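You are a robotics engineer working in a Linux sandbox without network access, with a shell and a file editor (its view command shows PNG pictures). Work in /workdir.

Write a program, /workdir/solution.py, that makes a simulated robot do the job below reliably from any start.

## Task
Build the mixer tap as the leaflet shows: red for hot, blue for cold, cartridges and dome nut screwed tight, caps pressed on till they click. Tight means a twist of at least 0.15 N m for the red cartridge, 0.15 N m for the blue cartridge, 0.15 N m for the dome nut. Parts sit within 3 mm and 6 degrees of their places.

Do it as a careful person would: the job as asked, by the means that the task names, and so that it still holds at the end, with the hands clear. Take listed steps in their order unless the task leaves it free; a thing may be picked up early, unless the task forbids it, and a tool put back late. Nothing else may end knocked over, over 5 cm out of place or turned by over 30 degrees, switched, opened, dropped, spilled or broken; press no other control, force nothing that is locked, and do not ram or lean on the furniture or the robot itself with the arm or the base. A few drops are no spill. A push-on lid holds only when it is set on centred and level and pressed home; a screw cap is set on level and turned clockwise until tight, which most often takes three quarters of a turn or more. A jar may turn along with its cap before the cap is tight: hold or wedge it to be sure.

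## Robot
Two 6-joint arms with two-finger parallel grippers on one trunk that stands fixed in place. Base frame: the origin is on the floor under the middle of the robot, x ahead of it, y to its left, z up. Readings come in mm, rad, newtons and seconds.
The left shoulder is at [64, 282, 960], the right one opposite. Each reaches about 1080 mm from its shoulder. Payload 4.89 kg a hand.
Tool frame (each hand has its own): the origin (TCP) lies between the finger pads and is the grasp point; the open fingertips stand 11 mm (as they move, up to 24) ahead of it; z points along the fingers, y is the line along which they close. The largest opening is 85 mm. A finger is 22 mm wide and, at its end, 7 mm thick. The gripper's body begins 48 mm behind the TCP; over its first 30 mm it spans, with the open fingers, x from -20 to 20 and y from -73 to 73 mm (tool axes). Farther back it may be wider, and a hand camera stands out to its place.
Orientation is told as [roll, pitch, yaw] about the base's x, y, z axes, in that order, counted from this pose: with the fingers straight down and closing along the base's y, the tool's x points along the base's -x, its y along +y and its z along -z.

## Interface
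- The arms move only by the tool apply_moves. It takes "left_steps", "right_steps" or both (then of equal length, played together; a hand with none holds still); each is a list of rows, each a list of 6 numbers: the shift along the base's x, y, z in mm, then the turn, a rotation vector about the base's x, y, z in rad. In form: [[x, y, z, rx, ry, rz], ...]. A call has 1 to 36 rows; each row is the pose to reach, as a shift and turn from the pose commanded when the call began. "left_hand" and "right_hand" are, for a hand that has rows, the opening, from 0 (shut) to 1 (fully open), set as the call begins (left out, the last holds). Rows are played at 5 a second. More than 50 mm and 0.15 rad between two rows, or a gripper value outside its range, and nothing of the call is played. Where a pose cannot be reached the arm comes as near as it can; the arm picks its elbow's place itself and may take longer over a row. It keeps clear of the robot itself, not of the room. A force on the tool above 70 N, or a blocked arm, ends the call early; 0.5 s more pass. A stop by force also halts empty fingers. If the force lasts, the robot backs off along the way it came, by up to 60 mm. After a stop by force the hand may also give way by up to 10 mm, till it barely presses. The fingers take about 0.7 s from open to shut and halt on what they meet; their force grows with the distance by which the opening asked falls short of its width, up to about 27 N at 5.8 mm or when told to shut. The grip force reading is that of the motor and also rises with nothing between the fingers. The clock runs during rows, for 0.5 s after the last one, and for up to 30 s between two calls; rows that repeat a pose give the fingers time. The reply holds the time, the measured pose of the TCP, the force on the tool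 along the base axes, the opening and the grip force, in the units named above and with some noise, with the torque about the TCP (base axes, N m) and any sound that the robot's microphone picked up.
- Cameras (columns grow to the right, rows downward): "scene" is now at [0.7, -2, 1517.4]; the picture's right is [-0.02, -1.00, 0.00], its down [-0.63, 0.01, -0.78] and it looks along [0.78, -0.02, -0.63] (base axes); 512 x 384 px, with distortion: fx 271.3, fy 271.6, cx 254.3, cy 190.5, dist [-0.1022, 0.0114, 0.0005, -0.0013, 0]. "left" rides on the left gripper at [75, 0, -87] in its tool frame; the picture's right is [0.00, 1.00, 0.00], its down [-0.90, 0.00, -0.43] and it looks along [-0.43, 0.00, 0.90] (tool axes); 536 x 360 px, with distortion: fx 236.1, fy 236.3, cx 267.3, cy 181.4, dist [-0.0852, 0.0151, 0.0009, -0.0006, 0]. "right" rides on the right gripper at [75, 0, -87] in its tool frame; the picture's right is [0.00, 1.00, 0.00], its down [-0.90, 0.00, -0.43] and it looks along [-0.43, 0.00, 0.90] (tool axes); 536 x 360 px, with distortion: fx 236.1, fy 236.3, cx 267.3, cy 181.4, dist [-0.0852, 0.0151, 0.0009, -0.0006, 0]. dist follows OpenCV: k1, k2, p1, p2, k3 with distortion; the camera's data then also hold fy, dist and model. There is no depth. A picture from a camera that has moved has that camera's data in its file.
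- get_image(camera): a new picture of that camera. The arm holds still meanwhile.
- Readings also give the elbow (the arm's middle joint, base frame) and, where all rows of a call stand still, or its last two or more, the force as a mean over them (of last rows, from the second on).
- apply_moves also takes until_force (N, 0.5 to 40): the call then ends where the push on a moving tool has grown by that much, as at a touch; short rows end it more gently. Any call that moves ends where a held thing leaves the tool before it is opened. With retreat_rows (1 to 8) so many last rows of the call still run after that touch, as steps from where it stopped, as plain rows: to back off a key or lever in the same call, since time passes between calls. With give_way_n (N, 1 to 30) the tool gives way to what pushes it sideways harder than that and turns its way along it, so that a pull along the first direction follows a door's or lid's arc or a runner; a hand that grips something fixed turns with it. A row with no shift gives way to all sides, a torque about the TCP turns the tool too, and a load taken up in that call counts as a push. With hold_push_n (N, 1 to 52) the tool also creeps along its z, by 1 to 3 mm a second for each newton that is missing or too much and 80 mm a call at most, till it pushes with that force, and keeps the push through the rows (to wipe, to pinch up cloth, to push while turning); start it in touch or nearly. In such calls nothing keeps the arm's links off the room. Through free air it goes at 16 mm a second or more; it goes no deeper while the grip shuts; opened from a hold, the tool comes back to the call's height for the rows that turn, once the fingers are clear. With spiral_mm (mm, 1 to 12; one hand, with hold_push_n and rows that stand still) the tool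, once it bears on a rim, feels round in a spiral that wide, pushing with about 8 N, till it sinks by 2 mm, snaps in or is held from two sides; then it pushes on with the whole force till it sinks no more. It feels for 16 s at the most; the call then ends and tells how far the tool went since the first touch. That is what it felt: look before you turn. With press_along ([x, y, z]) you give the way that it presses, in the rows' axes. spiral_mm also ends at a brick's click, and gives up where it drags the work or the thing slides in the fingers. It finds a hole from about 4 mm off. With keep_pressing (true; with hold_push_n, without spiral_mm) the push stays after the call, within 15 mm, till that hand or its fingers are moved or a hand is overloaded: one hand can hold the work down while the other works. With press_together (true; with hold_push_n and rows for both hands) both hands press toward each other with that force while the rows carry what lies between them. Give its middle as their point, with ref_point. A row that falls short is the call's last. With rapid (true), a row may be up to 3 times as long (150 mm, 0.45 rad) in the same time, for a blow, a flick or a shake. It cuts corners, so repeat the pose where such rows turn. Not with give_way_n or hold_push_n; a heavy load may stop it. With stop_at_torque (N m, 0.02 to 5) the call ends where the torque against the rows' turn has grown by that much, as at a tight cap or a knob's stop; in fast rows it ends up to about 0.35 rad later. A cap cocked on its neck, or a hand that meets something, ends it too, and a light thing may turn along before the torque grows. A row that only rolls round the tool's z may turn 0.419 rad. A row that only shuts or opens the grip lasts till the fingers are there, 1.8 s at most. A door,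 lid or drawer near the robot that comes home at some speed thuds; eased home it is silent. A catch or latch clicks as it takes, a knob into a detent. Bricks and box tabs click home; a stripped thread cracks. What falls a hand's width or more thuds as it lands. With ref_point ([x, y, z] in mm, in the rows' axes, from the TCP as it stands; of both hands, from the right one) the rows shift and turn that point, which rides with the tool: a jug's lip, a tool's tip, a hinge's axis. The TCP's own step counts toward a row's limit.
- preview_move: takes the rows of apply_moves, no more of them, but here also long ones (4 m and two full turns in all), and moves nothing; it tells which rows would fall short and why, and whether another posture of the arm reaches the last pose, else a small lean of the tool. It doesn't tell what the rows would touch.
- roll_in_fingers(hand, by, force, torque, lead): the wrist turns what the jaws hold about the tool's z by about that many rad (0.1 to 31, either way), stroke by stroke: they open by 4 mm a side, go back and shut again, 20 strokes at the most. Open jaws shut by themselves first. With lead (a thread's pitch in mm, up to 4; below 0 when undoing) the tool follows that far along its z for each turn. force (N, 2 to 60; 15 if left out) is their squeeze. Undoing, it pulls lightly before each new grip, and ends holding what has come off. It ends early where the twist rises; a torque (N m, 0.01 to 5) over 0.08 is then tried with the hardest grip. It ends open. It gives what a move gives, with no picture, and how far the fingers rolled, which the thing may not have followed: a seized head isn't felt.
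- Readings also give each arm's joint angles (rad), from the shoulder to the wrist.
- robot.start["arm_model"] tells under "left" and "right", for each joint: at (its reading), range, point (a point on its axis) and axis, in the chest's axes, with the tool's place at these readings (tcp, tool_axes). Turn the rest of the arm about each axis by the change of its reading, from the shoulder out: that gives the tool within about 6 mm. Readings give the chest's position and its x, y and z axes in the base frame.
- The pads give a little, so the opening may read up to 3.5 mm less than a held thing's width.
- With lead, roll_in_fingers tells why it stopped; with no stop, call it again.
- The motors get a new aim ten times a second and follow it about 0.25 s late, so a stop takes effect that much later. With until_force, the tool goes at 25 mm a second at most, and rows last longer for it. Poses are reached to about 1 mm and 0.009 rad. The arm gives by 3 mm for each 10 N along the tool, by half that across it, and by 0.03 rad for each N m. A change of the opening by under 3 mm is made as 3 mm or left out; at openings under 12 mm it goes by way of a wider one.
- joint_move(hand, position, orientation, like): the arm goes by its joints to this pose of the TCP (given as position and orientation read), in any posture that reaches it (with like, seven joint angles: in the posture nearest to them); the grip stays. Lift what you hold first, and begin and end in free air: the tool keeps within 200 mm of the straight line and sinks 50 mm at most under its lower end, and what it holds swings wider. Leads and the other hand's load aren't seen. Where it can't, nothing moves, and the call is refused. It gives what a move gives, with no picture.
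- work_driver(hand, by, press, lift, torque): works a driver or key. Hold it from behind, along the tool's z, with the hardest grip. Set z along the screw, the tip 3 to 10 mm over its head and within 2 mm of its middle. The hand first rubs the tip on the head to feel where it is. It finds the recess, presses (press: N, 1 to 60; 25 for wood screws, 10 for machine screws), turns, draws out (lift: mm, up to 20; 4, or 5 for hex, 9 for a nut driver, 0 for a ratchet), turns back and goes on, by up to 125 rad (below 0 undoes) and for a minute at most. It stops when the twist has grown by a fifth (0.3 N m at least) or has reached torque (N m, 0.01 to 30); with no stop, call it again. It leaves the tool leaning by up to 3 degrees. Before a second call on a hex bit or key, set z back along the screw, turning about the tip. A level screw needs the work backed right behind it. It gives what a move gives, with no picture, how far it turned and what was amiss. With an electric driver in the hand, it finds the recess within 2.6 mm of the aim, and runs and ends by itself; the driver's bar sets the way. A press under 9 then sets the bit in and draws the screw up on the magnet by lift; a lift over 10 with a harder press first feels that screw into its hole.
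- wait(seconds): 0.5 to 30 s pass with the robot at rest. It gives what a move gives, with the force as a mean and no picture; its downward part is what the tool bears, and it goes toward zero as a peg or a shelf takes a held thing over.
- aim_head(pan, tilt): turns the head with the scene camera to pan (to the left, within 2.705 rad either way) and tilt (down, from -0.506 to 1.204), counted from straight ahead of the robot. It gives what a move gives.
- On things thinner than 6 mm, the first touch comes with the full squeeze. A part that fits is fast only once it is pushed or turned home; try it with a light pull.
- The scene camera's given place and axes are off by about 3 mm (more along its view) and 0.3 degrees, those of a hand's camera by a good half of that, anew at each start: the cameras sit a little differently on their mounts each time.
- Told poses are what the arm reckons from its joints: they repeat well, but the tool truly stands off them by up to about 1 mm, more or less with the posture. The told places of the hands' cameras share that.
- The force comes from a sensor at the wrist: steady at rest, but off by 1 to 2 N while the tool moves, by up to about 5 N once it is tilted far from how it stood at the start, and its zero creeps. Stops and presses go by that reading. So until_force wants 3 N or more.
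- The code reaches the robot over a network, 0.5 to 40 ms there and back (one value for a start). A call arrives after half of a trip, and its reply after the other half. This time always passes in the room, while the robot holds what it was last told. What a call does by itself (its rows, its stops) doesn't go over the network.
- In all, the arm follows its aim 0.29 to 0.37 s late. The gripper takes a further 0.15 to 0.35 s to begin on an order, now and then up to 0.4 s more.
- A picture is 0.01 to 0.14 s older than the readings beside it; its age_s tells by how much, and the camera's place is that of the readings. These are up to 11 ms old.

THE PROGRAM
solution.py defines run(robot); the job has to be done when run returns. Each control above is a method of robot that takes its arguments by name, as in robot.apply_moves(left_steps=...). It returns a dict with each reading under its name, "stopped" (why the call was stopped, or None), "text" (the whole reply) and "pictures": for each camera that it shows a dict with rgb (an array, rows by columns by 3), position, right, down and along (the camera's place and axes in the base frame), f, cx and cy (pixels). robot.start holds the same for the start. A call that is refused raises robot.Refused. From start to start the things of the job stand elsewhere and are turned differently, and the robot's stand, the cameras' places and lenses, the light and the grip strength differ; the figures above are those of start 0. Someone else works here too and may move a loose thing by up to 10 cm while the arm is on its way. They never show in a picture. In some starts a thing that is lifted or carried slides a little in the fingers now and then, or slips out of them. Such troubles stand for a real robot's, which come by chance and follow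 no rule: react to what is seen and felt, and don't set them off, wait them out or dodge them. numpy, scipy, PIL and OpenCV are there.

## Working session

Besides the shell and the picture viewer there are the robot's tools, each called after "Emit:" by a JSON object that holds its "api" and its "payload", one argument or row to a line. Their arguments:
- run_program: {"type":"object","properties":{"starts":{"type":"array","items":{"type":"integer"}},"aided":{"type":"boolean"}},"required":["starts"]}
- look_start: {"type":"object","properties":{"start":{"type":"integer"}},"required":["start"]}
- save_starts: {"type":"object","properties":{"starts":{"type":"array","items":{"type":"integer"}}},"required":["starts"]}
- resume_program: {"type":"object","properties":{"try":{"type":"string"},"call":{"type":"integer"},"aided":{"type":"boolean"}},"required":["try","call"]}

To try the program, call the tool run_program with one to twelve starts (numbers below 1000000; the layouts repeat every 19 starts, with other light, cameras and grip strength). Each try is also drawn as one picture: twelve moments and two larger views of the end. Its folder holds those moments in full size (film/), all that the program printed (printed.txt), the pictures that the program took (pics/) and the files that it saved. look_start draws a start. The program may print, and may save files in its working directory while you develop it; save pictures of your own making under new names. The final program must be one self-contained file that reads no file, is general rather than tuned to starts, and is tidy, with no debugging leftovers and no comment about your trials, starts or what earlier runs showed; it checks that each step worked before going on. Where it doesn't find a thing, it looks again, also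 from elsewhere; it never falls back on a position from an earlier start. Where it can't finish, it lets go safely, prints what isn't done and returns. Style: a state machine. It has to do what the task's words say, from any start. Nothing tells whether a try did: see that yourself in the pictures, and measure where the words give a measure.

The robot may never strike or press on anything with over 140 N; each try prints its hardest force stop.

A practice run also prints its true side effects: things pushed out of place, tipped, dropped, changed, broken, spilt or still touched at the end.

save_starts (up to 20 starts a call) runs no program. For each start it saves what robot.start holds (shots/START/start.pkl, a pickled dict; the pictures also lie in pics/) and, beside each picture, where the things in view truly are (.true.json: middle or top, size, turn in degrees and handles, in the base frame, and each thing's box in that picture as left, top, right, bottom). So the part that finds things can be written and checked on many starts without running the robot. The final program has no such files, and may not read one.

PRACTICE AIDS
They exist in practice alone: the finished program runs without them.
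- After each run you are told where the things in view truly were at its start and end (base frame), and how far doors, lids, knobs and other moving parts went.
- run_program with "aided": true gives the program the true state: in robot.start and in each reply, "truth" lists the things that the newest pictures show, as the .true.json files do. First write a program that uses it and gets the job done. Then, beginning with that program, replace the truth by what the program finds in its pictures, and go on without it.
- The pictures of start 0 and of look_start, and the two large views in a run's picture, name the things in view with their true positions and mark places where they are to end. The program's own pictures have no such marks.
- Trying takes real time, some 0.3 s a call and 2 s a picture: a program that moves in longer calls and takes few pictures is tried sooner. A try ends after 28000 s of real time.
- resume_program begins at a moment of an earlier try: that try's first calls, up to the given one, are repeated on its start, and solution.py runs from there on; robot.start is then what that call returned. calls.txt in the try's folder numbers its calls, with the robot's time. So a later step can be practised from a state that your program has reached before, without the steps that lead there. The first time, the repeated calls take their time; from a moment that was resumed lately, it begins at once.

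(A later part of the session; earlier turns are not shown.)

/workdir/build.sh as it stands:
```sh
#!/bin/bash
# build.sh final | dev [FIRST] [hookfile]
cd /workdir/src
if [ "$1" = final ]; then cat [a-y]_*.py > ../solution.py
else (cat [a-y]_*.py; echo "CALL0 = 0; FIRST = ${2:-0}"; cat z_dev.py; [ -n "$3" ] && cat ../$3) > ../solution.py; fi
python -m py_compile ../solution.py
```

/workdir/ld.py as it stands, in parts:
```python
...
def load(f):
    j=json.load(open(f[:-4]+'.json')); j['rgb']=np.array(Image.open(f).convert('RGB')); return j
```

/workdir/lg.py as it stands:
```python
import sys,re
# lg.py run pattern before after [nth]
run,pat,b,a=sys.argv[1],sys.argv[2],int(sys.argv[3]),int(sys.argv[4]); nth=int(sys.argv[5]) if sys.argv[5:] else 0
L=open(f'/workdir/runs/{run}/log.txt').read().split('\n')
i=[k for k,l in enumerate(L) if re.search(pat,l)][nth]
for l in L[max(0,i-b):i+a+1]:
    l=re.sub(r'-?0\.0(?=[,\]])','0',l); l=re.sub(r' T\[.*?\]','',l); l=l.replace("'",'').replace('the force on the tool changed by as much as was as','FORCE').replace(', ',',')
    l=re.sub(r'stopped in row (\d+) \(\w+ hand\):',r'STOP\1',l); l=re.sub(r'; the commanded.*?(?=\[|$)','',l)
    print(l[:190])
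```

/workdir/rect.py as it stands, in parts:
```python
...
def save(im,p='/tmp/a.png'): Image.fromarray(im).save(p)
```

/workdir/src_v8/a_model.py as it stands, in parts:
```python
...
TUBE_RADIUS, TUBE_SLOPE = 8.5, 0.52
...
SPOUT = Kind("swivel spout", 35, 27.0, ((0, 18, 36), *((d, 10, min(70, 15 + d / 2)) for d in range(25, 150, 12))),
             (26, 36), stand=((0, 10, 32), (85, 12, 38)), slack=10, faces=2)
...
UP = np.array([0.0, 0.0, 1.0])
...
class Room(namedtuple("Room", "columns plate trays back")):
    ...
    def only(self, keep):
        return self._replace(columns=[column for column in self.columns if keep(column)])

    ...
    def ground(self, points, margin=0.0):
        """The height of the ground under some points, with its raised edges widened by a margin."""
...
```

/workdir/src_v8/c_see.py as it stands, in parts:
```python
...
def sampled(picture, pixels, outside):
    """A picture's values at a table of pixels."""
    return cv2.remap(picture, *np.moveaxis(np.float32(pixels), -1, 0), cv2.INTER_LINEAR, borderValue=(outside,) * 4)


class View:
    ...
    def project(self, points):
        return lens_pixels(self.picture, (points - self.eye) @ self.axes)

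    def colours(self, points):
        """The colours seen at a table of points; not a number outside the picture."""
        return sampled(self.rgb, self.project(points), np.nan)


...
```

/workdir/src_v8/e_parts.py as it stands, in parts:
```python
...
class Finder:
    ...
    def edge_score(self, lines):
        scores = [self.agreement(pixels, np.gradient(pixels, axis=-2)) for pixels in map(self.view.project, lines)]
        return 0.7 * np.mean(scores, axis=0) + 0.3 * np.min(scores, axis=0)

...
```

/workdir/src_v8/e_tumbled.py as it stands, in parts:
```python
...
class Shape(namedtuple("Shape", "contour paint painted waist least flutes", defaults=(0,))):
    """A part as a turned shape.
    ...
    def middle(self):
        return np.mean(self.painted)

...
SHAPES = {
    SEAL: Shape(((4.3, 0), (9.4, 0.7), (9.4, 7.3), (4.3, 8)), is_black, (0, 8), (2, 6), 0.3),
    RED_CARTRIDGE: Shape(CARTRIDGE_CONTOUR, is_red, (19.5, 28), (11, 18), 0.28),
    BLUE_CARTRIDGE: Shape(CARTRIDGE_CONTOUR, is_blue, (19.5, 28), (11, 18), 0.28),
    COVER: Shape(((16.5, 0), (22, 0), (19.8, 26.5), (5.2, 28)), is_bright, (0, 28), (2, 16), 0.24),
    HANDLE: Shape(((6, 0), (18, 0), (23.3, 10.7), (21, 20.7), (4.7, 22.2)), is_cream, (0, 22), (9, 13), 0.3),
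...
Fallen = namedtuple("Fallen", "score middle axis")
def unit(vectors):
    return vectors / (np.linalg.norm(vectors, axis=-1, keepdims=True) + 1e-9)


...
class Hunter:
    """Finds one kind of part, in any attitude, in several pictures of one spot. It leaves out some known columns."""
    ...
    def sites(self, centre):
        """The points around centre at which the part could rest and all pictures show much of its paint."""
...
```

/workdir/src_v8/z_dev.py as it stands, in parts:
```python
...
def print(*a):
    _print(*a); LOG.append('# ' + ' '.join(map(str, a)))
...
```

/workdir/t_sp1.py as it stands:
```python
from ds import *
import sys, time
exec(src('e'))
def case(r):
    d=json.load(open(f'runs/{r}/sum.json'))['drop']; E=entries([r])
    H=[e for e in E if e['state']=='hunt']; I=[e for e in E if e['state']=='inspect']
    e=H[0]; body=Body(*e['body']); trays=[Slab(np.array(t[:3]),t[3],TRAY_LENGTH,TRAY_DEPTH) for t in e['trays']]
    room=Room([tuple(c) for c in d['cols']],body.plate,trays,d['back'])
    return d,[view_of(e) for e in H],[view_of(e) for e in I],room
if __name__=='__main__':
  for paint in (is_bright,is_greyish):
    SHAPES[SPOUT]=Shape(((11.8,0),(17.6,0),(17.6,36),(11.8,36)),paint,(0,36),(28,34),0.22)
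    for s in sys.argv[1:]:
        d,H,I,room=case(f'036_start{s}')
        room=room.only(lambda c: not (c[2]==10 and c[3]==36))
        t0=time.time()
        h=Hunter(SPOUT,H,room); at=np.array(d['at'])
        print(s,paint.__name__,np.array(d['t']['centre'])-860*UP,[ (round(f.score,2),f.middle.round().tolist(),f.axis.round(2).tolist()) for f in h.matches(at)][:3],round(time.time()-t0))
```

View /tmp/sp.png

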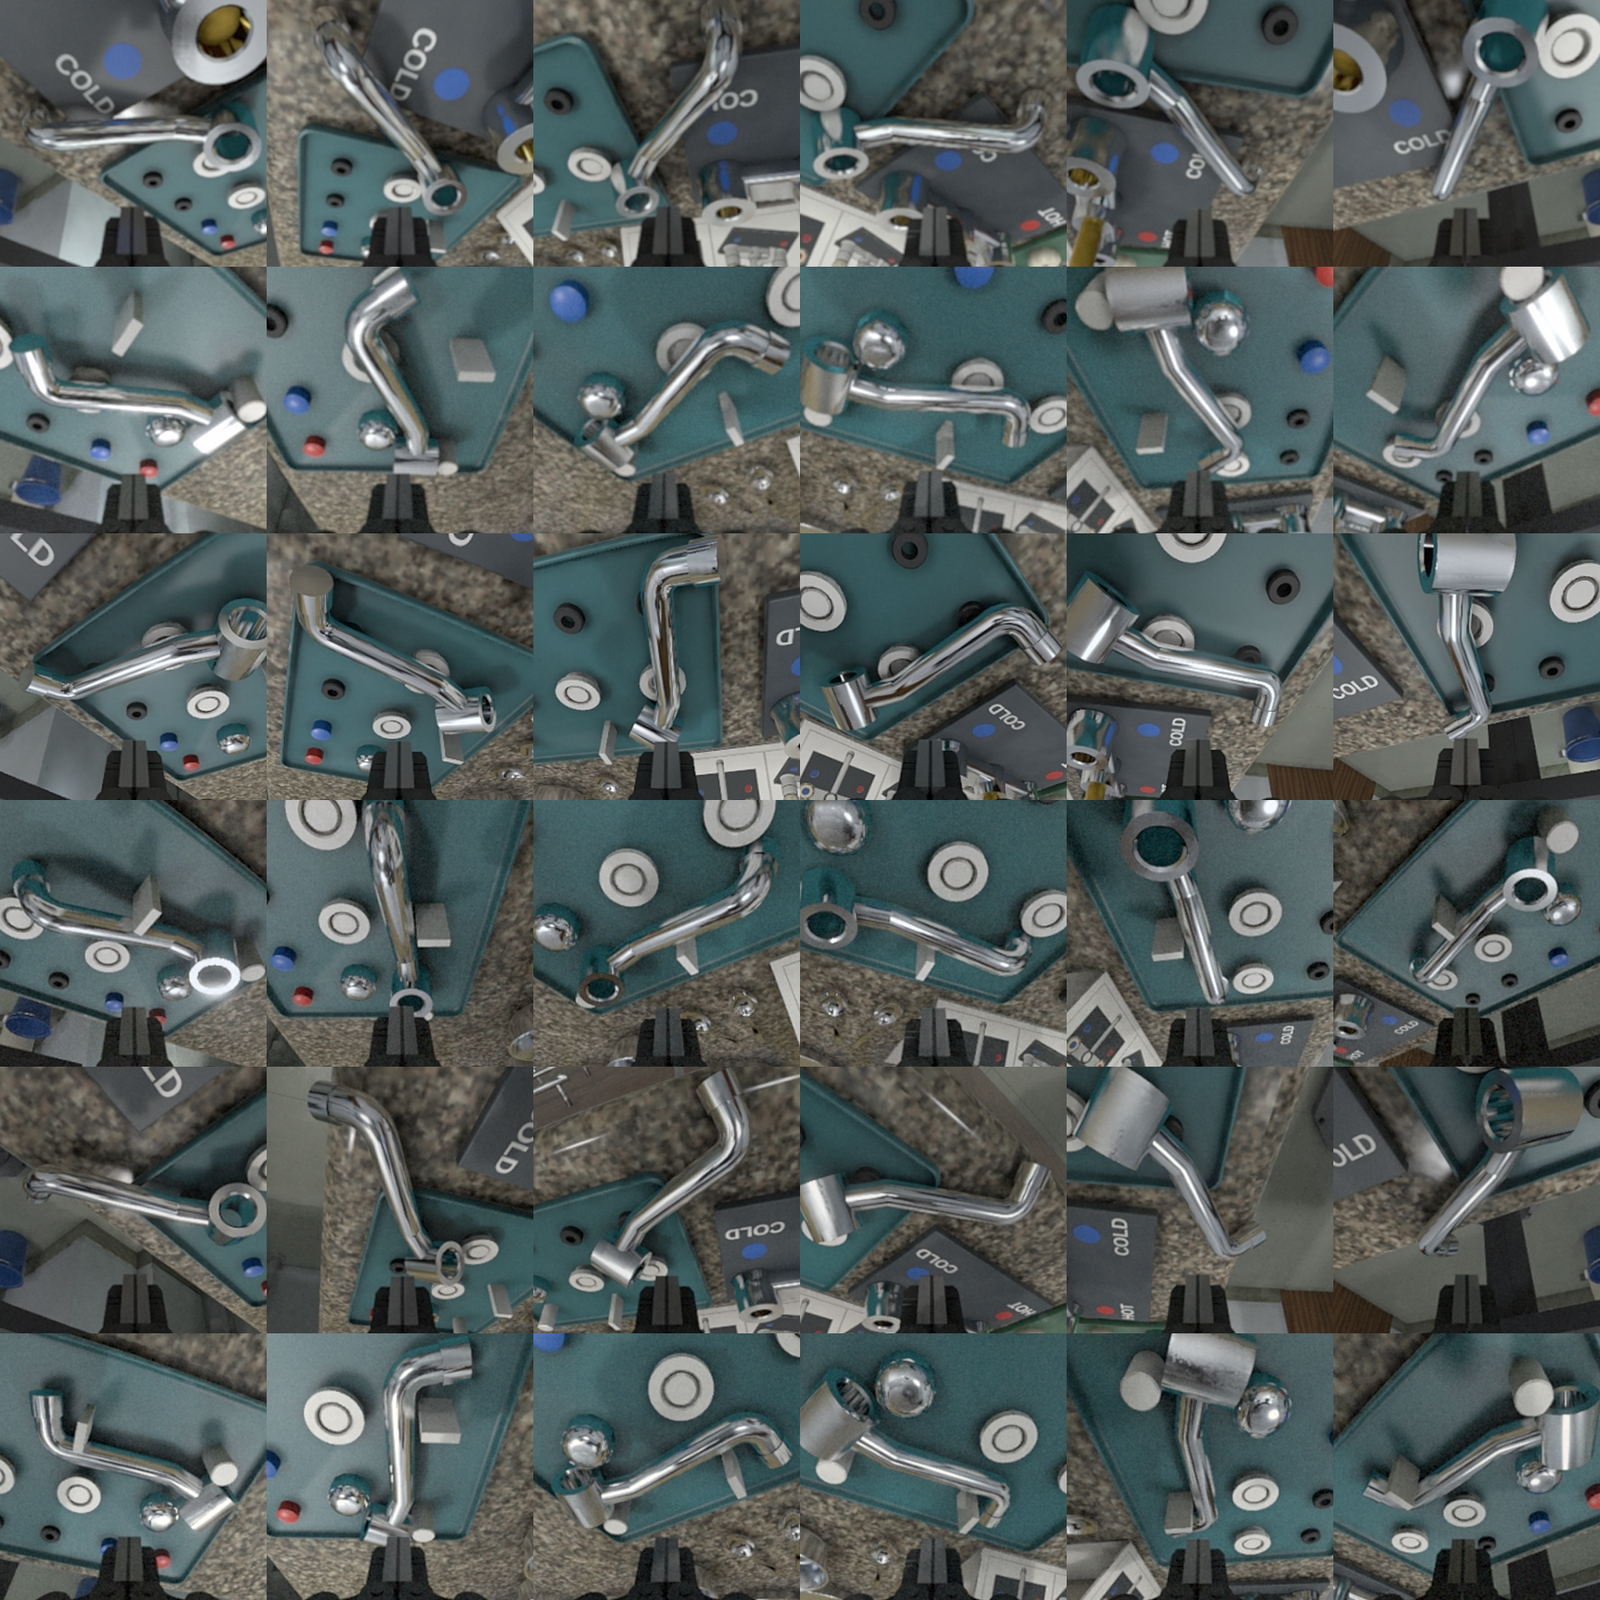

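```bash
cd /workdir; export OMP_NUM_THREADS=1 OPENBLAS_NUM_THREADS=1; cat > t_sp3.py <<'E'
from t_sp1 import *
SHAPES[SPOUT]=Shape(((11.8,0),(17.6,0),(17.6,36),(11.8,36)),is_greyish,(0,36),(28,34),0.3)
BENDS=np.array([(18,14.5),(27,14.5),(110,58),(122,61.5),(133,58),(140,48),(140,30)])
def tube(bends,n=40):
    run=np.r_[0,np.cumsum(np.linalg.norm(np.diff(bends,axis=0),axis=1))]; s=np.linspace(0,run[-1],n)
    return np.c_[np.interp(s,run,bends[:,0]),0*s,np.interp(s,run,bends[:,1])]
ARM=tube(BENDS)
PIV=np.array([70,0,37.4]); WAY=unit(np.array([1,0,.52]))
class SH(Hunter):
    def arm(self,piv,R,A=None):
        A=ARM if A is None else A
        P=piv[:,None]+(A-PIV)@R.transpose(0,2,1); out=[]
        for f in self.finders:
            ac=TUBE_RADIUS*unit(np.cross(P-f.view.eye,np.gradient(P,axis=1)))
            out.append(f.edge_score([P+ac,P-ac]))
        return np.sum(out,0)/max(3,len(out))-0.05*(self.room.ground(P)+TUBE_RADIUS-3-P[...,2]).max(1).clip(0)
    def score(self,piv,q):
        R=Rotation.from_quat(q).as_matrix()
        return (super().score(piv+R@(18*UP-PIV),R[...,2])+self.arm(piv,R))/2
    def anneal(self,middles,axes,spread):
        scores=self.score(middles,axes)
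        while spread>0.15:
            best=np.argsort(-scores)[:math.ceil(8*spread)]
            parents=self.random.choice(best,400)
            sizes=self.random.uniform(0,spread,(2,400,1))
            bred=middles[parents]+sizes[0]*self.random.normal(size=(400,3)),unit(axes[parents]+sizes[1]*self.random.normal(size=(400,4))/60)
            middles,axes=np.vstack([middles[best],bred[0]]),np.vstack([axes[best],bred[1]])
            scores,spread=np.r_[scores[best],self.score(*bred)],0.8*spread
        return Fallen(scores.max(),middles[scores.argmax()],axes[scores.argmax()])
    def fit(self,site):
        n=4000; U=self.random.uniform
        R=Rotation.from_euler('xyz',np.c_[U(-3.2,3.2,n),U(-.2,.5,n),U(-3.2,3.2,n)])
        at=np.vstack([ARM,np.tile(18*UP,(20,1))])[self.random.integers(0,60,n)]
        m=self.anneal(site+self.random.normal(size=(n,3))*3+R.apply(PIV-at),R.as_quat(),4.0)
        R0=Rotation.from_quat(m.axis)
        R=R0*Rotation.from_rotvec(U(-3.2,3.2,(n,1))*WAY)*Rotation.from_rotvec((np.arange(n)%2)[:,None]*np.array([0,math.pi,0]))
        m2=self.anneal(m.middle+U(-50,50,(n,1))*R0.apply(WAY),R.as_quat(),2.0)
        return max(m,m2,key=lambda f:f.score)
def show(f):
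    R=Rotation.from_quat(f.axis); return (round(float(f.score),2),(f.middle+R.apply(18*UP-PIV)).round(1).tolist(),R.as_euler('xyz',degrees=True).round().tolist())
if __name__=='__main__':
    for s in sys.argv[1:]:
        d,H,I,room=case(f'036_start{s}')
        room=room.only(lambda c: not (c[2]==10 and c[3]==36))
        t0=time.time(); h=SH(SPOUT,H,room); at=np.array(d['at'])
        M=sorted(map(h.fit,h.sites(at)),key=lambda f:-f.score); t1=time.time()
        R=Rotation.from_quat(M[0].axis); g=SH(SPOUT,I,room); f=g.anneal(M[0].middle[None],M[0].axis[None],2.0)
        R=Rotation.from_quat(f.axis)
        print(s,np.array(d['t']['centre'])-860*UP,(f.middle+R.apply(np.array([66,0,35])-PIV)).round(1),show(M[0]),[round(float(m.score),2) for m in M],round(t1-t0),'\n    close',show(f))
        pickle.dump(tuple(f),open(f'/tmp/sp_{s}.pkl','wb'))
E
python t_sp3.py 0 4 7 28 14 > /tmp/a.txt & python t_sp3.py 1 2 3 5 13 15 > /tmp/b.txt; wait; cat /tmp/a.txt /tmp/b.txt | sed 's/np.float64//g'
```

```text
0 [ 847. -336.   49.] [ 846.9 -335.    48.7] (0.28, [847.0, -403.1, 55.1], [5.0, 21.0, 91.0]) [0.28, 0.27, 0.24, 0.19, 0.13, 0.12, 0.12, 0.1, 0.09, 0.09] 12 
    close (0.2, [846.3, -402.9, 55.1], [7.0, 20.0, 91.0])
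4 [ 787. -413.   49.] [ 798.9 -414.4   49. ] (0.23, [785.9, -480.5, 55.5], [-3.0, 19.0, 78.0]) [0.23, 0.22, 0.19, 0.18, 0.16, 0.16, 0.14, 0.13, 0.12, 0.11] 12 
    close (0.14, [785.4, -480.9, 55.6], [-0.0, 20.0, 78.0])
7 [ 741. -444.   46.] [ 753.2 -446.5   52.5] (0.27, [737.8, -511.0, 41.4], [-20.0, 2.0, 72.0]) [0.27, 0.23, 0.2, 0.19, 0.18, 0.17, 0.16, 0.16, 0.14, 0.1] 11 
    close (0.22, [738.3, -512.2, 42.1], [-22.0, 5.0, 72.0])
28 [ 744. -251.   49.] [ 744.7 -252.    49.4] (0.32, [743.5, -319.8, 55.8], [5.0, 20.0, 91.0]) [0.32, 0.32, 0.27, 0.17, 0.14, 0.13, 0.12, 0.12, 0.11, 0.1] 11 
    close (0.29, [744.4, -319.8, 56.0], [4.0, 20.0, 91.0])
14 [ 845. -243.   39.] [ 845.1 -235.    23.3] (0.3, [842.1, -304.8, 25.6], [-170.0, -15.0, 87.0]) [0.3, 0.3, 0.21, 0.16, 0.15, 0.15, 0.13, 0.13, 0.11, 0.09] 12 
    close (0.17, [842.5, -303.0, 21.0], [-176.0, -16.0, 87.0])
1 [ 708. -126.   26.] [ 704.7 -126.    31.7] (0.29, [758.8, -167.1, 26.4], [7.0, 8.0, 143.0]) [0.29, 0.22, 0.21, 0.17, 0.17, 0.17, 0.14, 0.14, 0.11, 0.1] 11 
    close (0.23, [758.3, -167.9, 27.0], [10.0, 10.0, 144.0])
2 [ 691. -341.   25.] [ 691.8 -343.    23.5] (0.27, [703.2, -409.9, 20.6], [-91.0, -2.0, 85.0]) [0.27, 0.26, 0.23, 0.21, 0.17, 0.16, 0.15, 0.13, 0.13, 0.12] 13 
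    close (0.25, [703.2, -410.2, 20.4], [-89.0, -2.0, 85.0])
3 [711. -99.  25.] [712.3 -99.7  23.6] (0.34, [776.1, -123.7, 25.6], [-106.0, 0.0, 145.0]) [0.34, 0.32, 0.31, 0.21, 0.19, 0.16, 0.15, 0.15, 0.15, 0.14] 11 
    close (0.34, [776.3, -123.0, 26.2], [-110.0, -3.0, 146.0])
5 [ 767. -330.   27.] [ 768.3 -329.3   29.2] (0.37, [776.9, -396.7, 26.3], [3.0, 12.0, 99.0]) [0.37, 0.37, 0.25, 0.19, 0.16, 0.16, 0.14, 0.13, 0.12, 0.12] 12 
    close (0.27, [777.4, -396.7, 25.7], [0.0, 11.0, 98.0])
13 [ 702. -157.   21.] [ 703.3 -157.6   22. ] (0.31, [744.9, -211.4, 22.7], [62.0, 9.0, 140.0]) [0.31, 0.28, 0.18, 0.16, 0.16, 0.16, 0.13, 0.13, 0.1, 0.09] 12 
    close (0.28, [746.0, -210.4, 27.0], [63.0, 11.0, 142.0])
15 [ 770. -330.   18.] [ 771.2 -329.2   17.8] (0.3, [760.2, -389.0, 22.8], [-88.0, 5.0, 66.0]) [0.3, 0.26, 0.25, 0.19, 0.17, 0.15, 0.13, 0.13, 0.12, 0.12] 12 
    close (0.27, [757.9, -395.9, 21.2], [-90.0, 3.0, 64.0])
```

```bash
cd /workdir; export OMP_NUM_THREADS=1 OPENBLAS_NUM_THREADS=1; cat > t_sp4.py <<'E'
from t_sp3 import *
out=[]
for s in (2,3,15):
    d,H,I,room=case(f'036_start{s}'); sc,m,q=pickle.load(open(f'/tmp/sp_{s}.pkl','rb')); R=Rotation.from_quat(q).as_matrix()
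    vs=sorted(H+I,key=lambda v:-abs(unit(v.eye-m)@R[:,1]))[:2]; row=[]
    for v in vs:
        xs,zs=np.meshgrid(np.arange(-25,165,.25),np.arange(80,-10,-.25))
        P=m+(np.stack([xs,0*xs,zs],-1)-PIV)@R.T
        im=(255*(np.nan_to_num(v.colours(P)).clip(0,255)/255)**.7).astype(np.uint8).copy()
        for x in range(-20,165,10): cv2.line(im,(int((x+25)*4),0),(int((x+25)*4),12 if x%50 else 525),(255,255,0),1)
        for z in range(-10,80,10): cv2.line(im,(0,int((80-z)*4)),(12 if z%50 else 950,int((80-z)*4)),(255,255,0),1)
        cv2.polylines(im,[np.int32(np.c_[(BENDS[:,0]+25)*4,(80-BENDS[:,1])*4])],False,(255,0,0),1)
        cv2.rectangle(im,(int(7.4*4),44*4),(int(42.6*4),320),(255,0,0),1)
        row.append(im)
    out.append(np.hstack(row))
Image.fromarray(np.vstack(out)).save('/tmp/sp.png')
E
python t_sp4.py
```

```text
(no output)
```

View /tmp/sp.png

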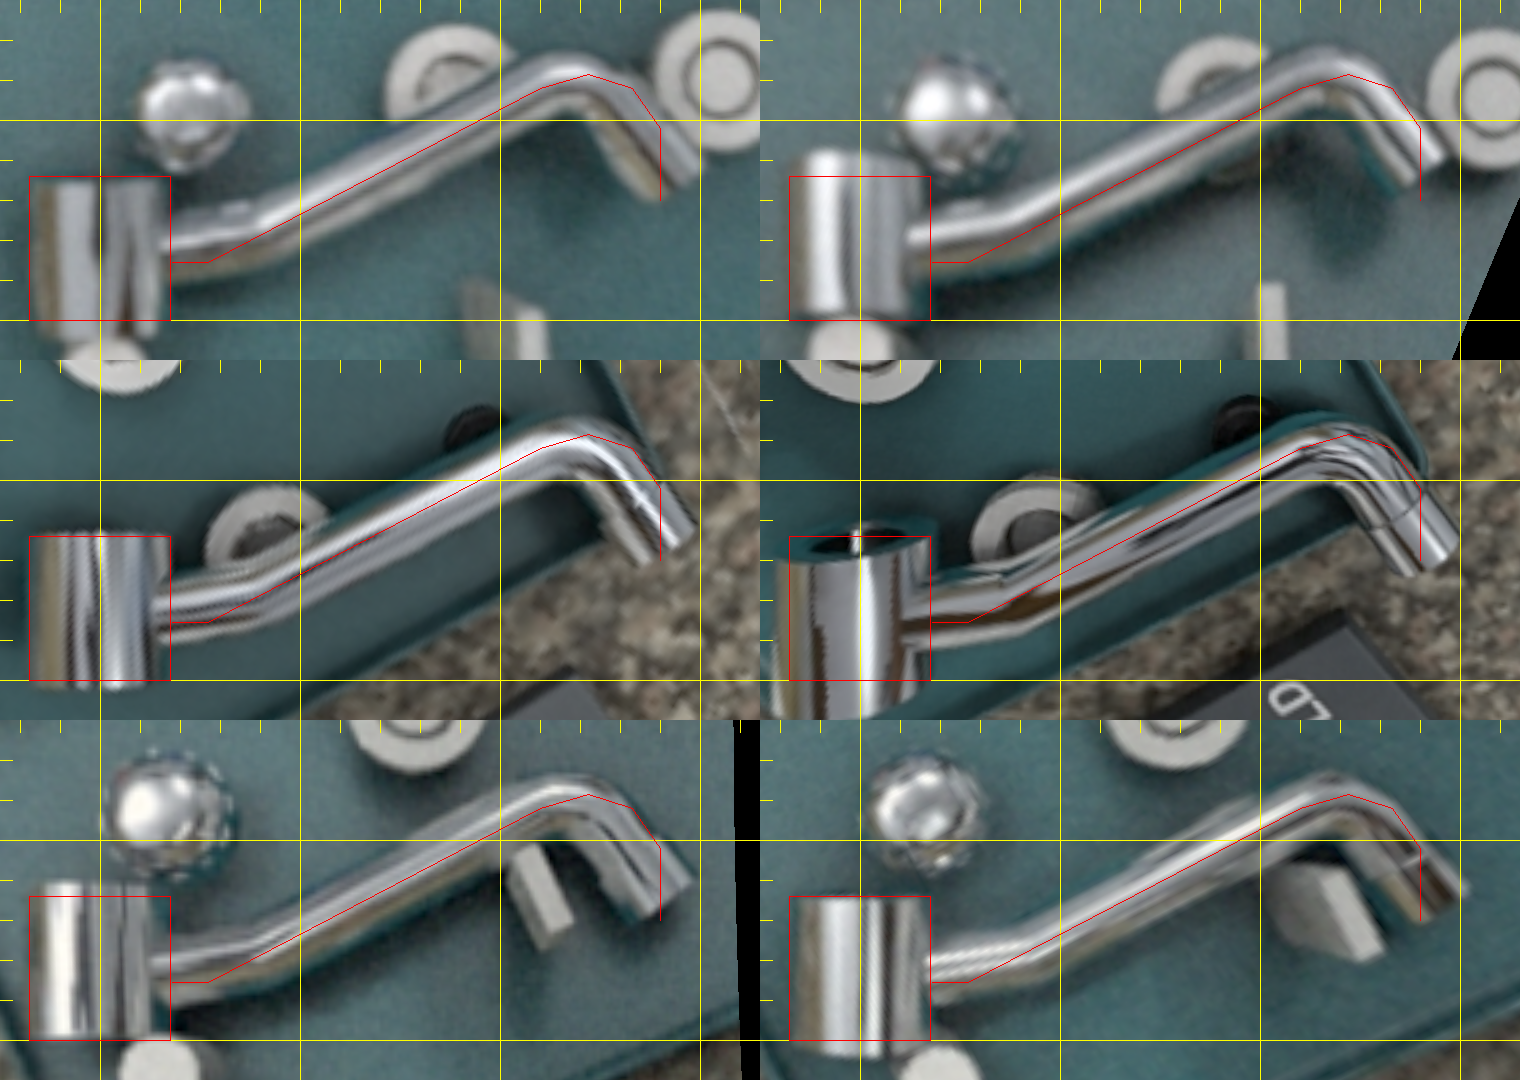

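```bash
cd /workdir; export OMP_NUM_THREADS=1 OPENBLAS_NUM_THREADS=1; sed -i 's/^BENDS=.*/BENDS=np.array([(18,17),(38,20),(108,57),(116,59),(124,56),(141.5,34)])/' t_sp3.py
python t_sp3.py 0 4 7 28 14 > /tmp/a.txt & python t_sp3.py 1 2 3 5 13 15 > /tmp/b.txt; wait; cat /tmp/a.txt /tmp/b.txt | sed 's/np.float64//g'
```

```text
0 [ 847. -336.   49.] [ 847.2 -335.3   48.7] (0.29, [846.3, -402.6, 55.6], [8.0, 19.0, 92.0]) [0.29, 0.29, 0.22, 0.2, 0.17, 0.12, 0.11, 0.11, 0.11, 0.09] 12 
    close (0.23, [846.7, -403.1, 55.3], [5.0, 20.0, 91.0])
4 [ 787. -413.   49.] [ 787.9 -413.    49. ] (0.25, [785.0, -479.7, 56.7], [4.0, 17.0, 89.0]) [0.25, 0.22, 0.19, 0.18, 0.14, 0.13, 0.12, 0.11, 0.11, 0.08] 12 
    close (0.25, [785.6, -480.8, 55.3], [1.0, 20.0, 88.0])
7 [ 741. -444.   46.] [ 745.1 -440.    29.9] (0.27, [738.9, -507.7, 41.0], [160.0, -4.0, 88.0]) [0.27, 0.26, 0.18, 0.18, 0.16, 0.15, 0.14, 0.12, 0.1, 0.1] 11 
    close (0.15, [739.9, -507.2, 40.1], [157.0, -5.0, 91.0])
28 [ 744. -251.   49.] [ 745.2 -252.1   49.1] (0.33, [743.4, -319.8, 55.6], [6.0, 19.0, 91.0]) [0.33, 0.33, 0.22, 0.17, 0.15, 0.14, 0.12, 0.11, 0.11, 0.09] 12 
    close (0.32, [744.2, -319.9, 55.9], [4.0, 20.0, 90.0])
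14 [ 845. -243.   39.] [ 841.8 -236.7   26. ] (0.31, [842.1, -305.2, 25.4], [-172.0, -15.0, 88.0]) [0.31, 0.31, 0.2, 0.18, 0.16, 0.15, 0.14, 0.14, 0.11, 0.1] 13 
    close (0.18, [843.0, -304.9, 25.6], [-175.0, -15.0, 90.0])
1 [ 708. -126.   26.] [ 701.  -127.2   47.9] (0.24, [754.8, -166.4, 28.1], [14.0, -5.0, 146.0]) [0.24, 0.2, 0.19, 0.17, 0.17, 0.16, 0.15, 0.14, 0.13, 0.12] 12 
    close (0.15, [752.4, -167.1, 27.6], [18.0, -4.0, 147.0])
2 [ 691. -341.   25.] [ 691.  -341.5   23.8] (0.32, [702.0, -407.8, 23.8], [-85.0, 2.0, 85.0]) [0.32, 0.32, 0.29, 0.25, 0.18, 0.17, 0.16, 0.13, 0.13, 0.13] 11 
    close (0.27, [702.2, -408.7, 22.3], [-83.0, 1.0, 85.0])
3 [711. -99.  25.] [ 712.2 -100.1   23.7] (0.39, [776.0, -123.7, 25.2], [-106.0, -1.0, 146.0]) [0.39, 0.32, 0.3, 0.22, 0.2, 0.17, 0.16, 0.15, 0.14, 0.13] 11 
    close (0.39, [776.2, -123.2, 26.1], [-109.0, -3.0, 146.0])
5 [ 767. -330.   27.] [ 768.  -329.6   27.5] (0.38, [777.1, -397.0, 26.3], [2.0, 13.0, 99.0]) [0.38, 0.38, 0.21, 0.18, 0.17, 0.14, 0.14, 0.13, 0.13, 0.13] 11 
    close (0.32, [777.5, -397.0, 25.9], [1.0, 13.0, 98.0])
13 [ 702. -157.   21.] [ 703.5 -157.6   21.5] (0.33, [746.0, -209.6, 25.6], [59.0, 11.0, 141.0]) [0.33, 0.26, 0.17, 0.15, 0.15, 0.15, 0.15, 0.14, 0.11, 0.08] 11 
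    close (0.34, [746.0, -210.5, 27.4], [62.0, 12.0, 142.0])
15 [ 770. -330.   18.] [ 771.1 -329.1   17.9] (0.37, [758.4, -395.7, 21.2], [-93.0, 2.0, 64.0]) [0.37, 0.27, 0.19, 0.19, 0.18, 0.18, 0.14, 0.13, 0.13, 0.13] 11 
    close (0.31, [758.1, -395.9, 21.3], [-91.0, 3.0, 65.0])
```

```bash
cd /workdir; export OMP_NUM_THREADS=1 OPENBLAS_NUM_THREADS=1; cat > t_sp5.py <<'E'
from t_sp3 import *
HUB=18*UP
class S2(SH):
    PW=0.25; N=4000; ROUNDS='sthT'
    def arm(self,piv,R,A=None):
        A=ARM if A is None else A
        P=piv[:,None]+(A-PIV)@R.transpose(0,2,1); out=[]; T=np.gradient(P,axis=1)
        for f,paint in zip(self.finders,self.paints):
            ac=7.5*unit(np.cross(P-f.view.eye,T))
            out.append(f.edge_score([P+ac,P-ac])+self.PW*sampled(paint,f.view.project(P),0.0).mean(1))
        return np.sum(out,0)/max(3,len(out))-0.05*(self.room.ground(P)+TUBE_RADIUS-3-P[...,2]).max(1).clip(0)
    def fit(self,site):
        n=self.N; U=self.random.uniform; best=None
        for r in self.ROUNDS:
            R=Rotation.from_euler('xyz',np.c_[U(-3.2,3.2,n),U(-.2,.5,n),U(-3.2,3.2,n)]); noise=self.random.normal(size=(n,3))
            if best: R0=Rotation.from_quat(best.axis)
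            if r=='s':
                at=np.vstack([ARM,np.tile(HUB,(20,1))])[self.random.integers(0,60,n)]
                m=self.anneal(site+noise*3+R.apply(PIV-at),R.as_quat(),4.0)
            elif r=='H':
                hub=Hunter.fit(self.plain,site)
                m=self.anneal(hub.middle+noise+R.apply(PIV-HUB),R.as_quat(),4.0)
            elif r=='h':
                m=self.anneal(best.middle+R0.apply(HUB-PIV)+2*noise+R.apply(PIV-HUB),R.as_quat(),4.0)
            else:
                R=R0*Rotation.from_rotvec(U(-3.2,3.2,(n,1))*WAY)*Rotation.from_rotvec((np.arange(n)%2)[:,None]*np.array([0,math.pi,0]))
                m=self.anneal(best.middle+U(-50,50,(n,1))*R0.apply(WAY)+noise,R.as_quat(),3.0)
            if best is None or m.score>best.score: best=m
        return best
def centre(f): return f.middle+Rotation.from_quat(f.axis).apply(np.array([66,0,35])-PIV)
if __name__=='__main__':
    S2.ROUNDS=sys.argv[1]; S2.PW=float(sys.argv[2])
    for s in (0,4,7,28,14,1,2,3,5,13,15):
        d,H,I,room=case(f'036_start{s}')
        room=room.only(lambda c: not (c[2]==10 and c[3]==36))
        t0=time.time(); h=S2(SPOUT,H,room); h.plain=Hunter(SPOUT,H,room); at=np.array(d['at']); c=np.array(d['t']['centre'])-860*UP
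        M=sorted(map(h.fit,h.sites(at)),key=lambda f:-f.score); t1=time.time()
        print(s,show(M[0]),' '.join(f"{m.score:.2f}{'*' if math.dist(centre(m),c)<4.5 else '~' if math.dist(centre(m),c)<30 else ''}" for m in M),round(t1-t0),flush=True)
E
python t_sp5.py sthT 0.25 > /tmp/a.txt & python t_sp5.py Ht 0.25 > /tmp/b.txt; wait; cat /tmp/a.txt /tmp/b.txt | sed 's/np.float64//g'
```

```text
0 (0.38, [847.0, -403.0, 55.9], [5.0, 20.0, 90.0]) 0.38* 0.38* 0.38* 0.38* 0.32~ 0.32~ 0.32~ 0.19 0.19 0.18 28
4 (0.34, [785.9, -479.8, 55.0], [1.0, 17.0, 88.0]) 0.34* 0.34* 0.34* 0.33* 0.25~ 0.24~ 0.21 0.20~ 0.17 0.16 27
7 (0.39, [738.5, -512.3, 42.6], [-21.0, 10.0, 83.0]) 0.39* 0.39* 0.39* 0.39* 0.36* 0.22 0.22 0.18 0.18 0.17 28
28 (0.43, [743.7, -319.7, 56.1], [4.0, 20.0, 90.0]) 0.43* 0.42* 0.42* 0.36~ 0.36~ 0.18~ 0.18 0.18 0.18 0.15 27
14 (0.45, [843.6, -308.8, 23.0], [0.0, -1.0, 89.0]) 0.45* 0.45* 0.45* 0.45* 0.45* 0.45* 0.45* 0.20 0.18 0.17 28
1 (0.38, [759.1, -168.7, 25.7], [11.0, 12.0, 142.0]) 0.38* 0.37* 0.24~ 0.23 0.22 0.21 0.20 0.18 0.18 0.16 26
2 (0.39, [703.3, -409.5, 21.6], [-91.0, -1.0, 86.0]) 0.39* 0.39* 0.39* 0.39* 0.19 0.18 0.16 0.16 0.16 0.15 26
3 (0.44, [775.7, -123.5, 26.4], [-107.0, -3.0, 146.0]) 0.44* 0.44* 0.44* 0.24~ 0.23 0.23 0.19 0.19 0.18 0.18 26
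5 (0.44, [777.9, -397.0, 26.4], [-1.0, 12.0, 97.0]) 0.44* 0.44* 0.44* 0.44* 0.36~ 0.20 0.20 0.19 0.18 0.18 28
13 (0.37, [746.0, -209.5, 25.6], [59.0, 11.0, 141.0]) 0.37* 0.37* 0.37* 0.37* 0.24 0.23 0.22 0.17 0.15 0.13 27
15 (0.45, [758.2, -396.0, 20.9], [-93.0, 1.0, 65.0]) 0.45* 0.45* 0.45* 0.45* 0.45* 0.45* 0.20 0.17 0.16 0.16 27
0 (0.38, [847.1, -402.9, 55.9], [5.0, 20.0, 90.0]) 0.38* 0.32~ 0.32~ 0.31~ 0.27 0.17 0.15 0.15 0.11 0.08 22
4 (0.34, [786.5, -480.0, 55.6], [-2.0, 18.0, 88.0]) 0.34* 0.30~ 0.20 0.16 0.15 0.15 0.14 0.13 0.11 0.11 22
7 (0.39, [738.5, -512.3, 42.6], [-21.0, 10.0, 83.0]) 0.39* 0.35~ 0.27~ 0.26~ 0.18 0.17 0.17 0.17 0.15 0.12 22
28 (0.42, [744.1, -319.7, 55.8], [3.0, 19.0, 90.0]) 0.42* 0.42* 0.35~ 0.35~ 0.21~ 0.18 0.18 0.16 0.09 0.08 22
14 (0.45, [843.7, -308.8, 23.0], [0.0, -1.0, 89.0]) 0.45* 0.45* 0.41~ 0.26~ 0.21~ 0.17 0.16 0.15 0.10 0.09 22
1 (0.38, [759.0, -168.5, 25.6], [11.0, 12.0, 142.0]) 0.38* 0.28~ 0.20 0.17 0.17 0.17 0.17 0.16 0.15 0.13 23
2 (0.39, [703.2, -409.5, 21.5], [-91.0, -1.0, 85.0]) 0.39* 0.39* 0.39* 0.35* 0.32* 0.19 0.18 0.16 0.16 0.16 21
3 (0.44, [775.6, -123.1, 25.7], [-107.0, -3.0, 146.0]) 0.44* 0.44* 0.22 0.22 0.22 0.19 0.18 0.18 0.17 0.10 22
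5 (0.44, [777.9, -396.8, 25.8], [-1.0, 12.0, 97.0]) 0.44* 0.44* 0.26~ 0.24~ 0.18 0.18 0.18 0.17 0.16 0.15 21
13 (0.37, [746.0, -209.5, 25.6], [59.0, 11.0, 140.0]) 0.37* 0.36* 0.24 0.24 0.23 0.16 0.16 0.16 0.12 0.10 21
15 (0.45, [757.9, -396.1, 20.8], [-92.0, 1.0, 65.0]) 0.45* 0.45* 0.45* 0.44* 0.28~ 0.19 0.17~ 0.17 0.16 0.16 23
```

```bash
cd /workdir; export OMP_NUM_THREADS=1 OPENBLAS_NUM_THREADS=1; python lg.py 034_start94 "== grip 11" 1 9 | cut -c1-260; python lg.py 034_start97 "== grip 11" 0 9 | cut -c1-260; cat hook_real.py; cat mkres.py; ls runs | grep -E "^03[34]" | tr '\n' ' '
```

```text
   right yaw 6.27 tilt 14 foot [ 834.6 -363.7    4. ] 0.33
== grip 11 swivel spout
465 t1032.0 r 6r [0.1,0.1,-18.4,0,0,0] {until_force: 6} > [829.1,-363.8,913.2] [-0.002,-0.244,-0.007] F[-0.6,0.3,2.0] w44.9  
466 t1033.4 r 1r [0,0,0,0,0,0] {right_hand: 0.0} > [828.9,-364.0,913.6] [-0.003,-0.244,-0.005] F[-0.2,-0.9,3.1] w34.9  
467 t1036.5 r 12r [0,0,39.9,0,0,0] {until_force: 8} > [829.0,-363.8,952.8] [0.002,-0.242,-0.007] F[1.4,-0.4,-2.4] w34.9  
== carry 11 swivel spout
468 t1038.3 r 6r [-0.1,-0.1,82.8,0,0,0]  > [829.0,-363.8,1035.7] [0.002,-0.242,-0.007] F[0.1,0,-1.6] w34.9  
469 t1041.3 r 12r [17.1,341.1,0,0,0,1.5]  > [846.9,-22.4,1035.1] [0.001,-0.246,1.522] F[-0.4,-0.4,-2.8] w34.9  
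470 pic #92 
== lower 11 swivel spout
471 t1049.0 r 35r [-0.1,0,-52.4,0,0,0] {until_force: 5} > [846.7,-22.9,982.9] [0.002,-0.243,1.529] F[1.9,-0.4,-2.5] w34.9  
== grip 11 swivel spout
385 t887.2 r 6r [0,0.1,-17.9,0,0,0] {until_force: 6} > [732.7,-408.0,914.5] [-0.002,0.004,-0.019] F[0.8,-0.7,1.9] w45.4  
386 t889.1 r 1r [0,0,0,0,0,0] {right_hand: 0.0} > [732.6,-408.2,914.8] [-0.003,0.002,-0.019] F[0.7,1.3,2.8] w34.9  
387 t892.2 r 12r [-0.1,-0.1,39.9,0,0,0] {until_force: 8} > [732.1,-408.1,953.5] [0.002,0.002,-0.019] F[0.4,0.2,-1.9] w34.9  
== carry 11 swivel spout
388 t894.1 r 6r [-0.2,0.4,83.0,0,0,0]  > [732.1,-408.4,1036.5] [0.002,0.002,-0.019] F[0.3,0.1,-1.8] w34.9  
389 t896.6 r 9r [-51.4,299.3,0.1,0,0,0.1]  > [680.8,-108.5,1036.3] [0.004,0,0.077] F[-0.1,0.3,-2.0] w34.9  
390 pic #77 
== lower 11 swivel spout
391 t904.3 r 35r [0,0,-52.4,0,0,0] {until_force: 5} > [680.5,-109.0,984.5] [0.004,0,0.077] F[0.5,0.2,-1.6] w34.9  
def hook(job):
    """the real job, in which parts are let slip at a random moment of their carrying"""
    import random
    rnd = random.Random(SEED + int(abs(job.robot.start['left_position'][0] * 1000 + job.robot.start['right_position'][1] * 77)))
    OUT = SUM['drops'] = []
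    PLAN = {s: [rnd.uniform(0, 1) for _ in range(n)] for s, n in (DROPS(rnd) if callable(DROPS) else DROPS).items()}
    play0, take0, hunt0, inspect0, advance0 = Arm.play, Job.take, Job.hunt, Job.inspect, Job.advance
    FUSE = {}
    def take(self, hold):
        take0(self, hold); FUSE.clear()
        if self.grasp.for_tap and PLAN.get(self.done):
            u = PLAN[self.done].pop()
            # lift, rise, travel, descent
            for share, (state, nth) in ((0.08, ('grip', 0)), (0.25, ('carry', 0)), (0.37, ('carry', 1)), (0.3, ('lower', 0))):
                if u < share: FUSE.update(state=state, nth=nth, f=u / share); break
                u -= share
    def play(self, rows, opening=None, **options):
        if FUSE and job.hold is not None and CUR['state'] == FUSE['state'] and len(rows) > 2:
            FUSE['nth'] -= 1
            if FUSE['nth'] < 0:
                k = min(int(FUSE['f'] * len(rows)), len(rows) - 2); what = dict(FUSE); FUSE.clear()
                rest = rows[k:k + 2]
                if k:
                    play0(self, rows[:k], opening, **options); base = rows[k - 1]
                    rest = [np.r_[r[:3] - base[:3], (Rotation.from_rotvec(r[3:]) * Rotation.from_rotvec(base[3:]).inv()).as_rotvec()] for r in rest]
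                OUT.append(dict(step=job.done, name=job.kind.name, at=job.foot.round().tolist())); print(f"   DROP {job.kind.name} in {what['state']} at {(job.foot - job.target).round()} z{job.foot[2]:.0f}")
                slow = [rest[0] * 0.5, rest[0]] if what['state'] == 'carry' else [rest[0] * 0.1] * 2
                with suppress(Slipped): play0(self, slow, job.kind.width + 7)
                raise Slipped("it was let slip")
        return play0(self, rows, opening, **options)
    def skip(self):
        print('   FAILED', self.kind.name)
        self.free_hand(); self.rise(); self.placed = False
        if self.done == 13: return advance0(self)
        self.done += 1; self.begin_step()
        return State.CHOOSE
    def advance(self):
        if self.setbacks:
            self.robot.get_image(camera=self.arm.side)
            T = [t for t in self.robot.truth or [] if t['name'] == self.kind.name]; seat = self.body.point(self.step.place, self.step.seat + self.kind.height / 2 + 860)
            t = min(T, key=lambda t: math.dist(t['centre'], seat), default=None)
            print('   DONE', self.kind.name, self.setbacks, t and ((t['centre'] - seat).round().tolist(), t['tilt']))
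        return advance0(self)
    def inspect(self):
        leads = list(self.leads); n0 = len(PICS); room = self.room()
        r = inspect0(self)
        if len(PICS) > n0:
            lead = next(l for l in leads if self.tries(l) < 2 * MOST_TRIES and all(math.dist(l, old) > 8 or old is l for old in self.mistaken))
            f = self.fallen; c = f.middle + f.axis * (self.kind.height / 2 - SHAPES[self.kind].middle)
            T = [t for i in range(n0, len(PICS)) for t in PICS[i]['truth'] or [] if t['name'] == self.kind.name]
            t = min(T, key=lambda t: math.dist(np.array(t['centre']) - 860 * UP, c), default=None)
            msg = f"   look {self.kind.name} {c.round()} s{f.score:.2f} lean {math.degrees(math.acos(f.axis[2])):.0f} n{len(PICS) - n0}" + (f" | err {math.dist(np.array(t['centre']) - 860 * UP, c):.1f} tilt {t['tilt']}" if t else '')
            LOG.append(msg)
            SUM.setdefault('looks', []).append(dict(step=self.done, name=self.kind.name, lead=list(lead), pics=[n0, len(PICS)], cols=np.array(room.columns).tolist(), msg=msg))
        return r
    def hunt(self):
        if len(self.hunted) >= HUNTS: self.hunted += self.unhunted()
        n0 = len(PICS); spot = next(iter(self.unhunted()), None)
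        r = hunt0(self)
        if len(PICS) > n0:
            SUM.setdefault('hunts', []).append(dict(step=self.done, name=self.kind.name, spot=list(spot), pics=[n0, len(PICS)], cols=np.array(self.room().columns).tolist()))
            LOG.append(f"   leads {np.round(self.leads).tolist()}")
        return r
    Arm.play, Job.take, Job.give_up, Job.hunt, Job.inspect, Job.advance = play, take, skip, hunt, inspect, advance
    global print
    print = lambda *a: LOG.append('# ' + ' '.join(map(str, a)))
# mkres.py RUN CALL [hookfile]: dev build that goes on from a saved state
import sys,pickle,subprocess,numpy as np
run,n=sys.argv[1],int(sys.argv[2])
S=pickle.load(open(f'/workdir/runs/{run}/state_{n}.pkl','rb'))
def L(x): return np.array(x,float).tolist()
txt=f'''
CALL0 = {n}
def restore(job):
    job.body = Body(*{L(S['body'])}); job.done = {S['done']}; job.stands = {[tuple(L(s)) for s in S['stands']]}
    job.trays = [Slab(np.array(t[0]), *t[1:]) for t in {[(L(t[0]),*L(t[1:])) for t in S['trays']]}]
    job.loose = [Part(KINDS[k], np.array(f), y, s) for k, f, y, s in {[(k,L(f),float(y),float(s)) for k,f,y,s in S['loose']]}]
    for a, (m, w, g) in zip(job.arms, {[(L(m),float(w),L(g)) for m,w,g in S['arms']]}):
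        a.mount, a.gains, a.calibrated = np.array(m), np.array(g), True; a.set_worktop(w)
    job.arm = min(job.arms, key=lambda a: abs(a.position[1]) + a.position[2])
    loc = Job.locate
    def once(self):
        Job.locate = loc; return State.CHOOSE
    Job.locate = once
def hook(job): restore(job)
'''
if sys.argv[3:]: txt+=open('/workdir/'+sys.argv[3]).read()
open('/workdir/hook_tmp.py','w').write(txt)
subprocess.run(['/workdir/build.sh','dev','0','hook_tmp.py'])
033_start80 033_start81 033_start82 033_start83 033_start84 033_start85 033_start86 033_start87 033_start88 033_start89 033_start90 033_start91 034_start100 034_start101 034_start102 034_start103 034_start92 034_start93 034_start94 034_start95 034_start96 034_start97 034_start98 034_start99 
```

```bash
cd /workdir; export OMP_NUM_THREADS=1 OPENBLAS_NUM_THREADS=1; python - <<'E'
import numpy as np
from scipy.spatial.transform import Rotation as R
a=np.linspace(0,2*np.pi,180)
hub=np.vstack([np.c_[17.6*np.cos(a),17.6*np.sin(a),0*a+z] for z in (0,36)])
d=np.array([17.5,0,-22.]);d/=np.linalg.norm(d);u=np.array([-d[2],0,d[0]])
out=np.array([141.5,0,34])+9.5*(np.cos(a)[:,None]*u+np.sin(a)[:,None]*np.array([0,1,0]))
for com in ((49,0,31),(35,0,27)):
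  res=[]
  for roll in range(0,121,10):
    best=(1e9,)
    for p in np.arange(-30,30,.25):
        M=R.from_euler('xy',[roll,p],degrees=True).as_matrix()[2]
        low=min((hub@M).min(),(out@M).min(),(np.array([116,0,59])@M-8.5))
        best=min(best,(round(float(np.array(com)@M-low),2),float(p)))
    res.append((roll,*best))
  print(res)
E
```

```text
[(0, 22.81, 13.5), (10, 23.32, 13.5), (20, 24.04, 13.5), (30, 24.37, 13.25), (40, 24.37, 12.5), (50, 23.65, 11.25), (60, 22.46, 9.75), (70, 20.46, 7.75), (80, 18.0, 5.5), (90, 14.82, 3.25), (100, 16.28, 2.25), (110, 18.25, 0.0), (120, 19.86, -2.25)]
[(0, 22.19, 13.5), (10, 22.76, 13.5), (20, 23.65, 13.5), (30, 24.21, 13.25), (40, 24.41, 12.5), (50, 23.86, 11.25), (60, 22.85, 9.5), (70, 20.99, 7.75), (80, 18.65, 5.5), (90, 15.62, 3.25), (100, 17.52, 2.25), (110, 19.62, 0.0), (120, 21.27, -2.5)]
```

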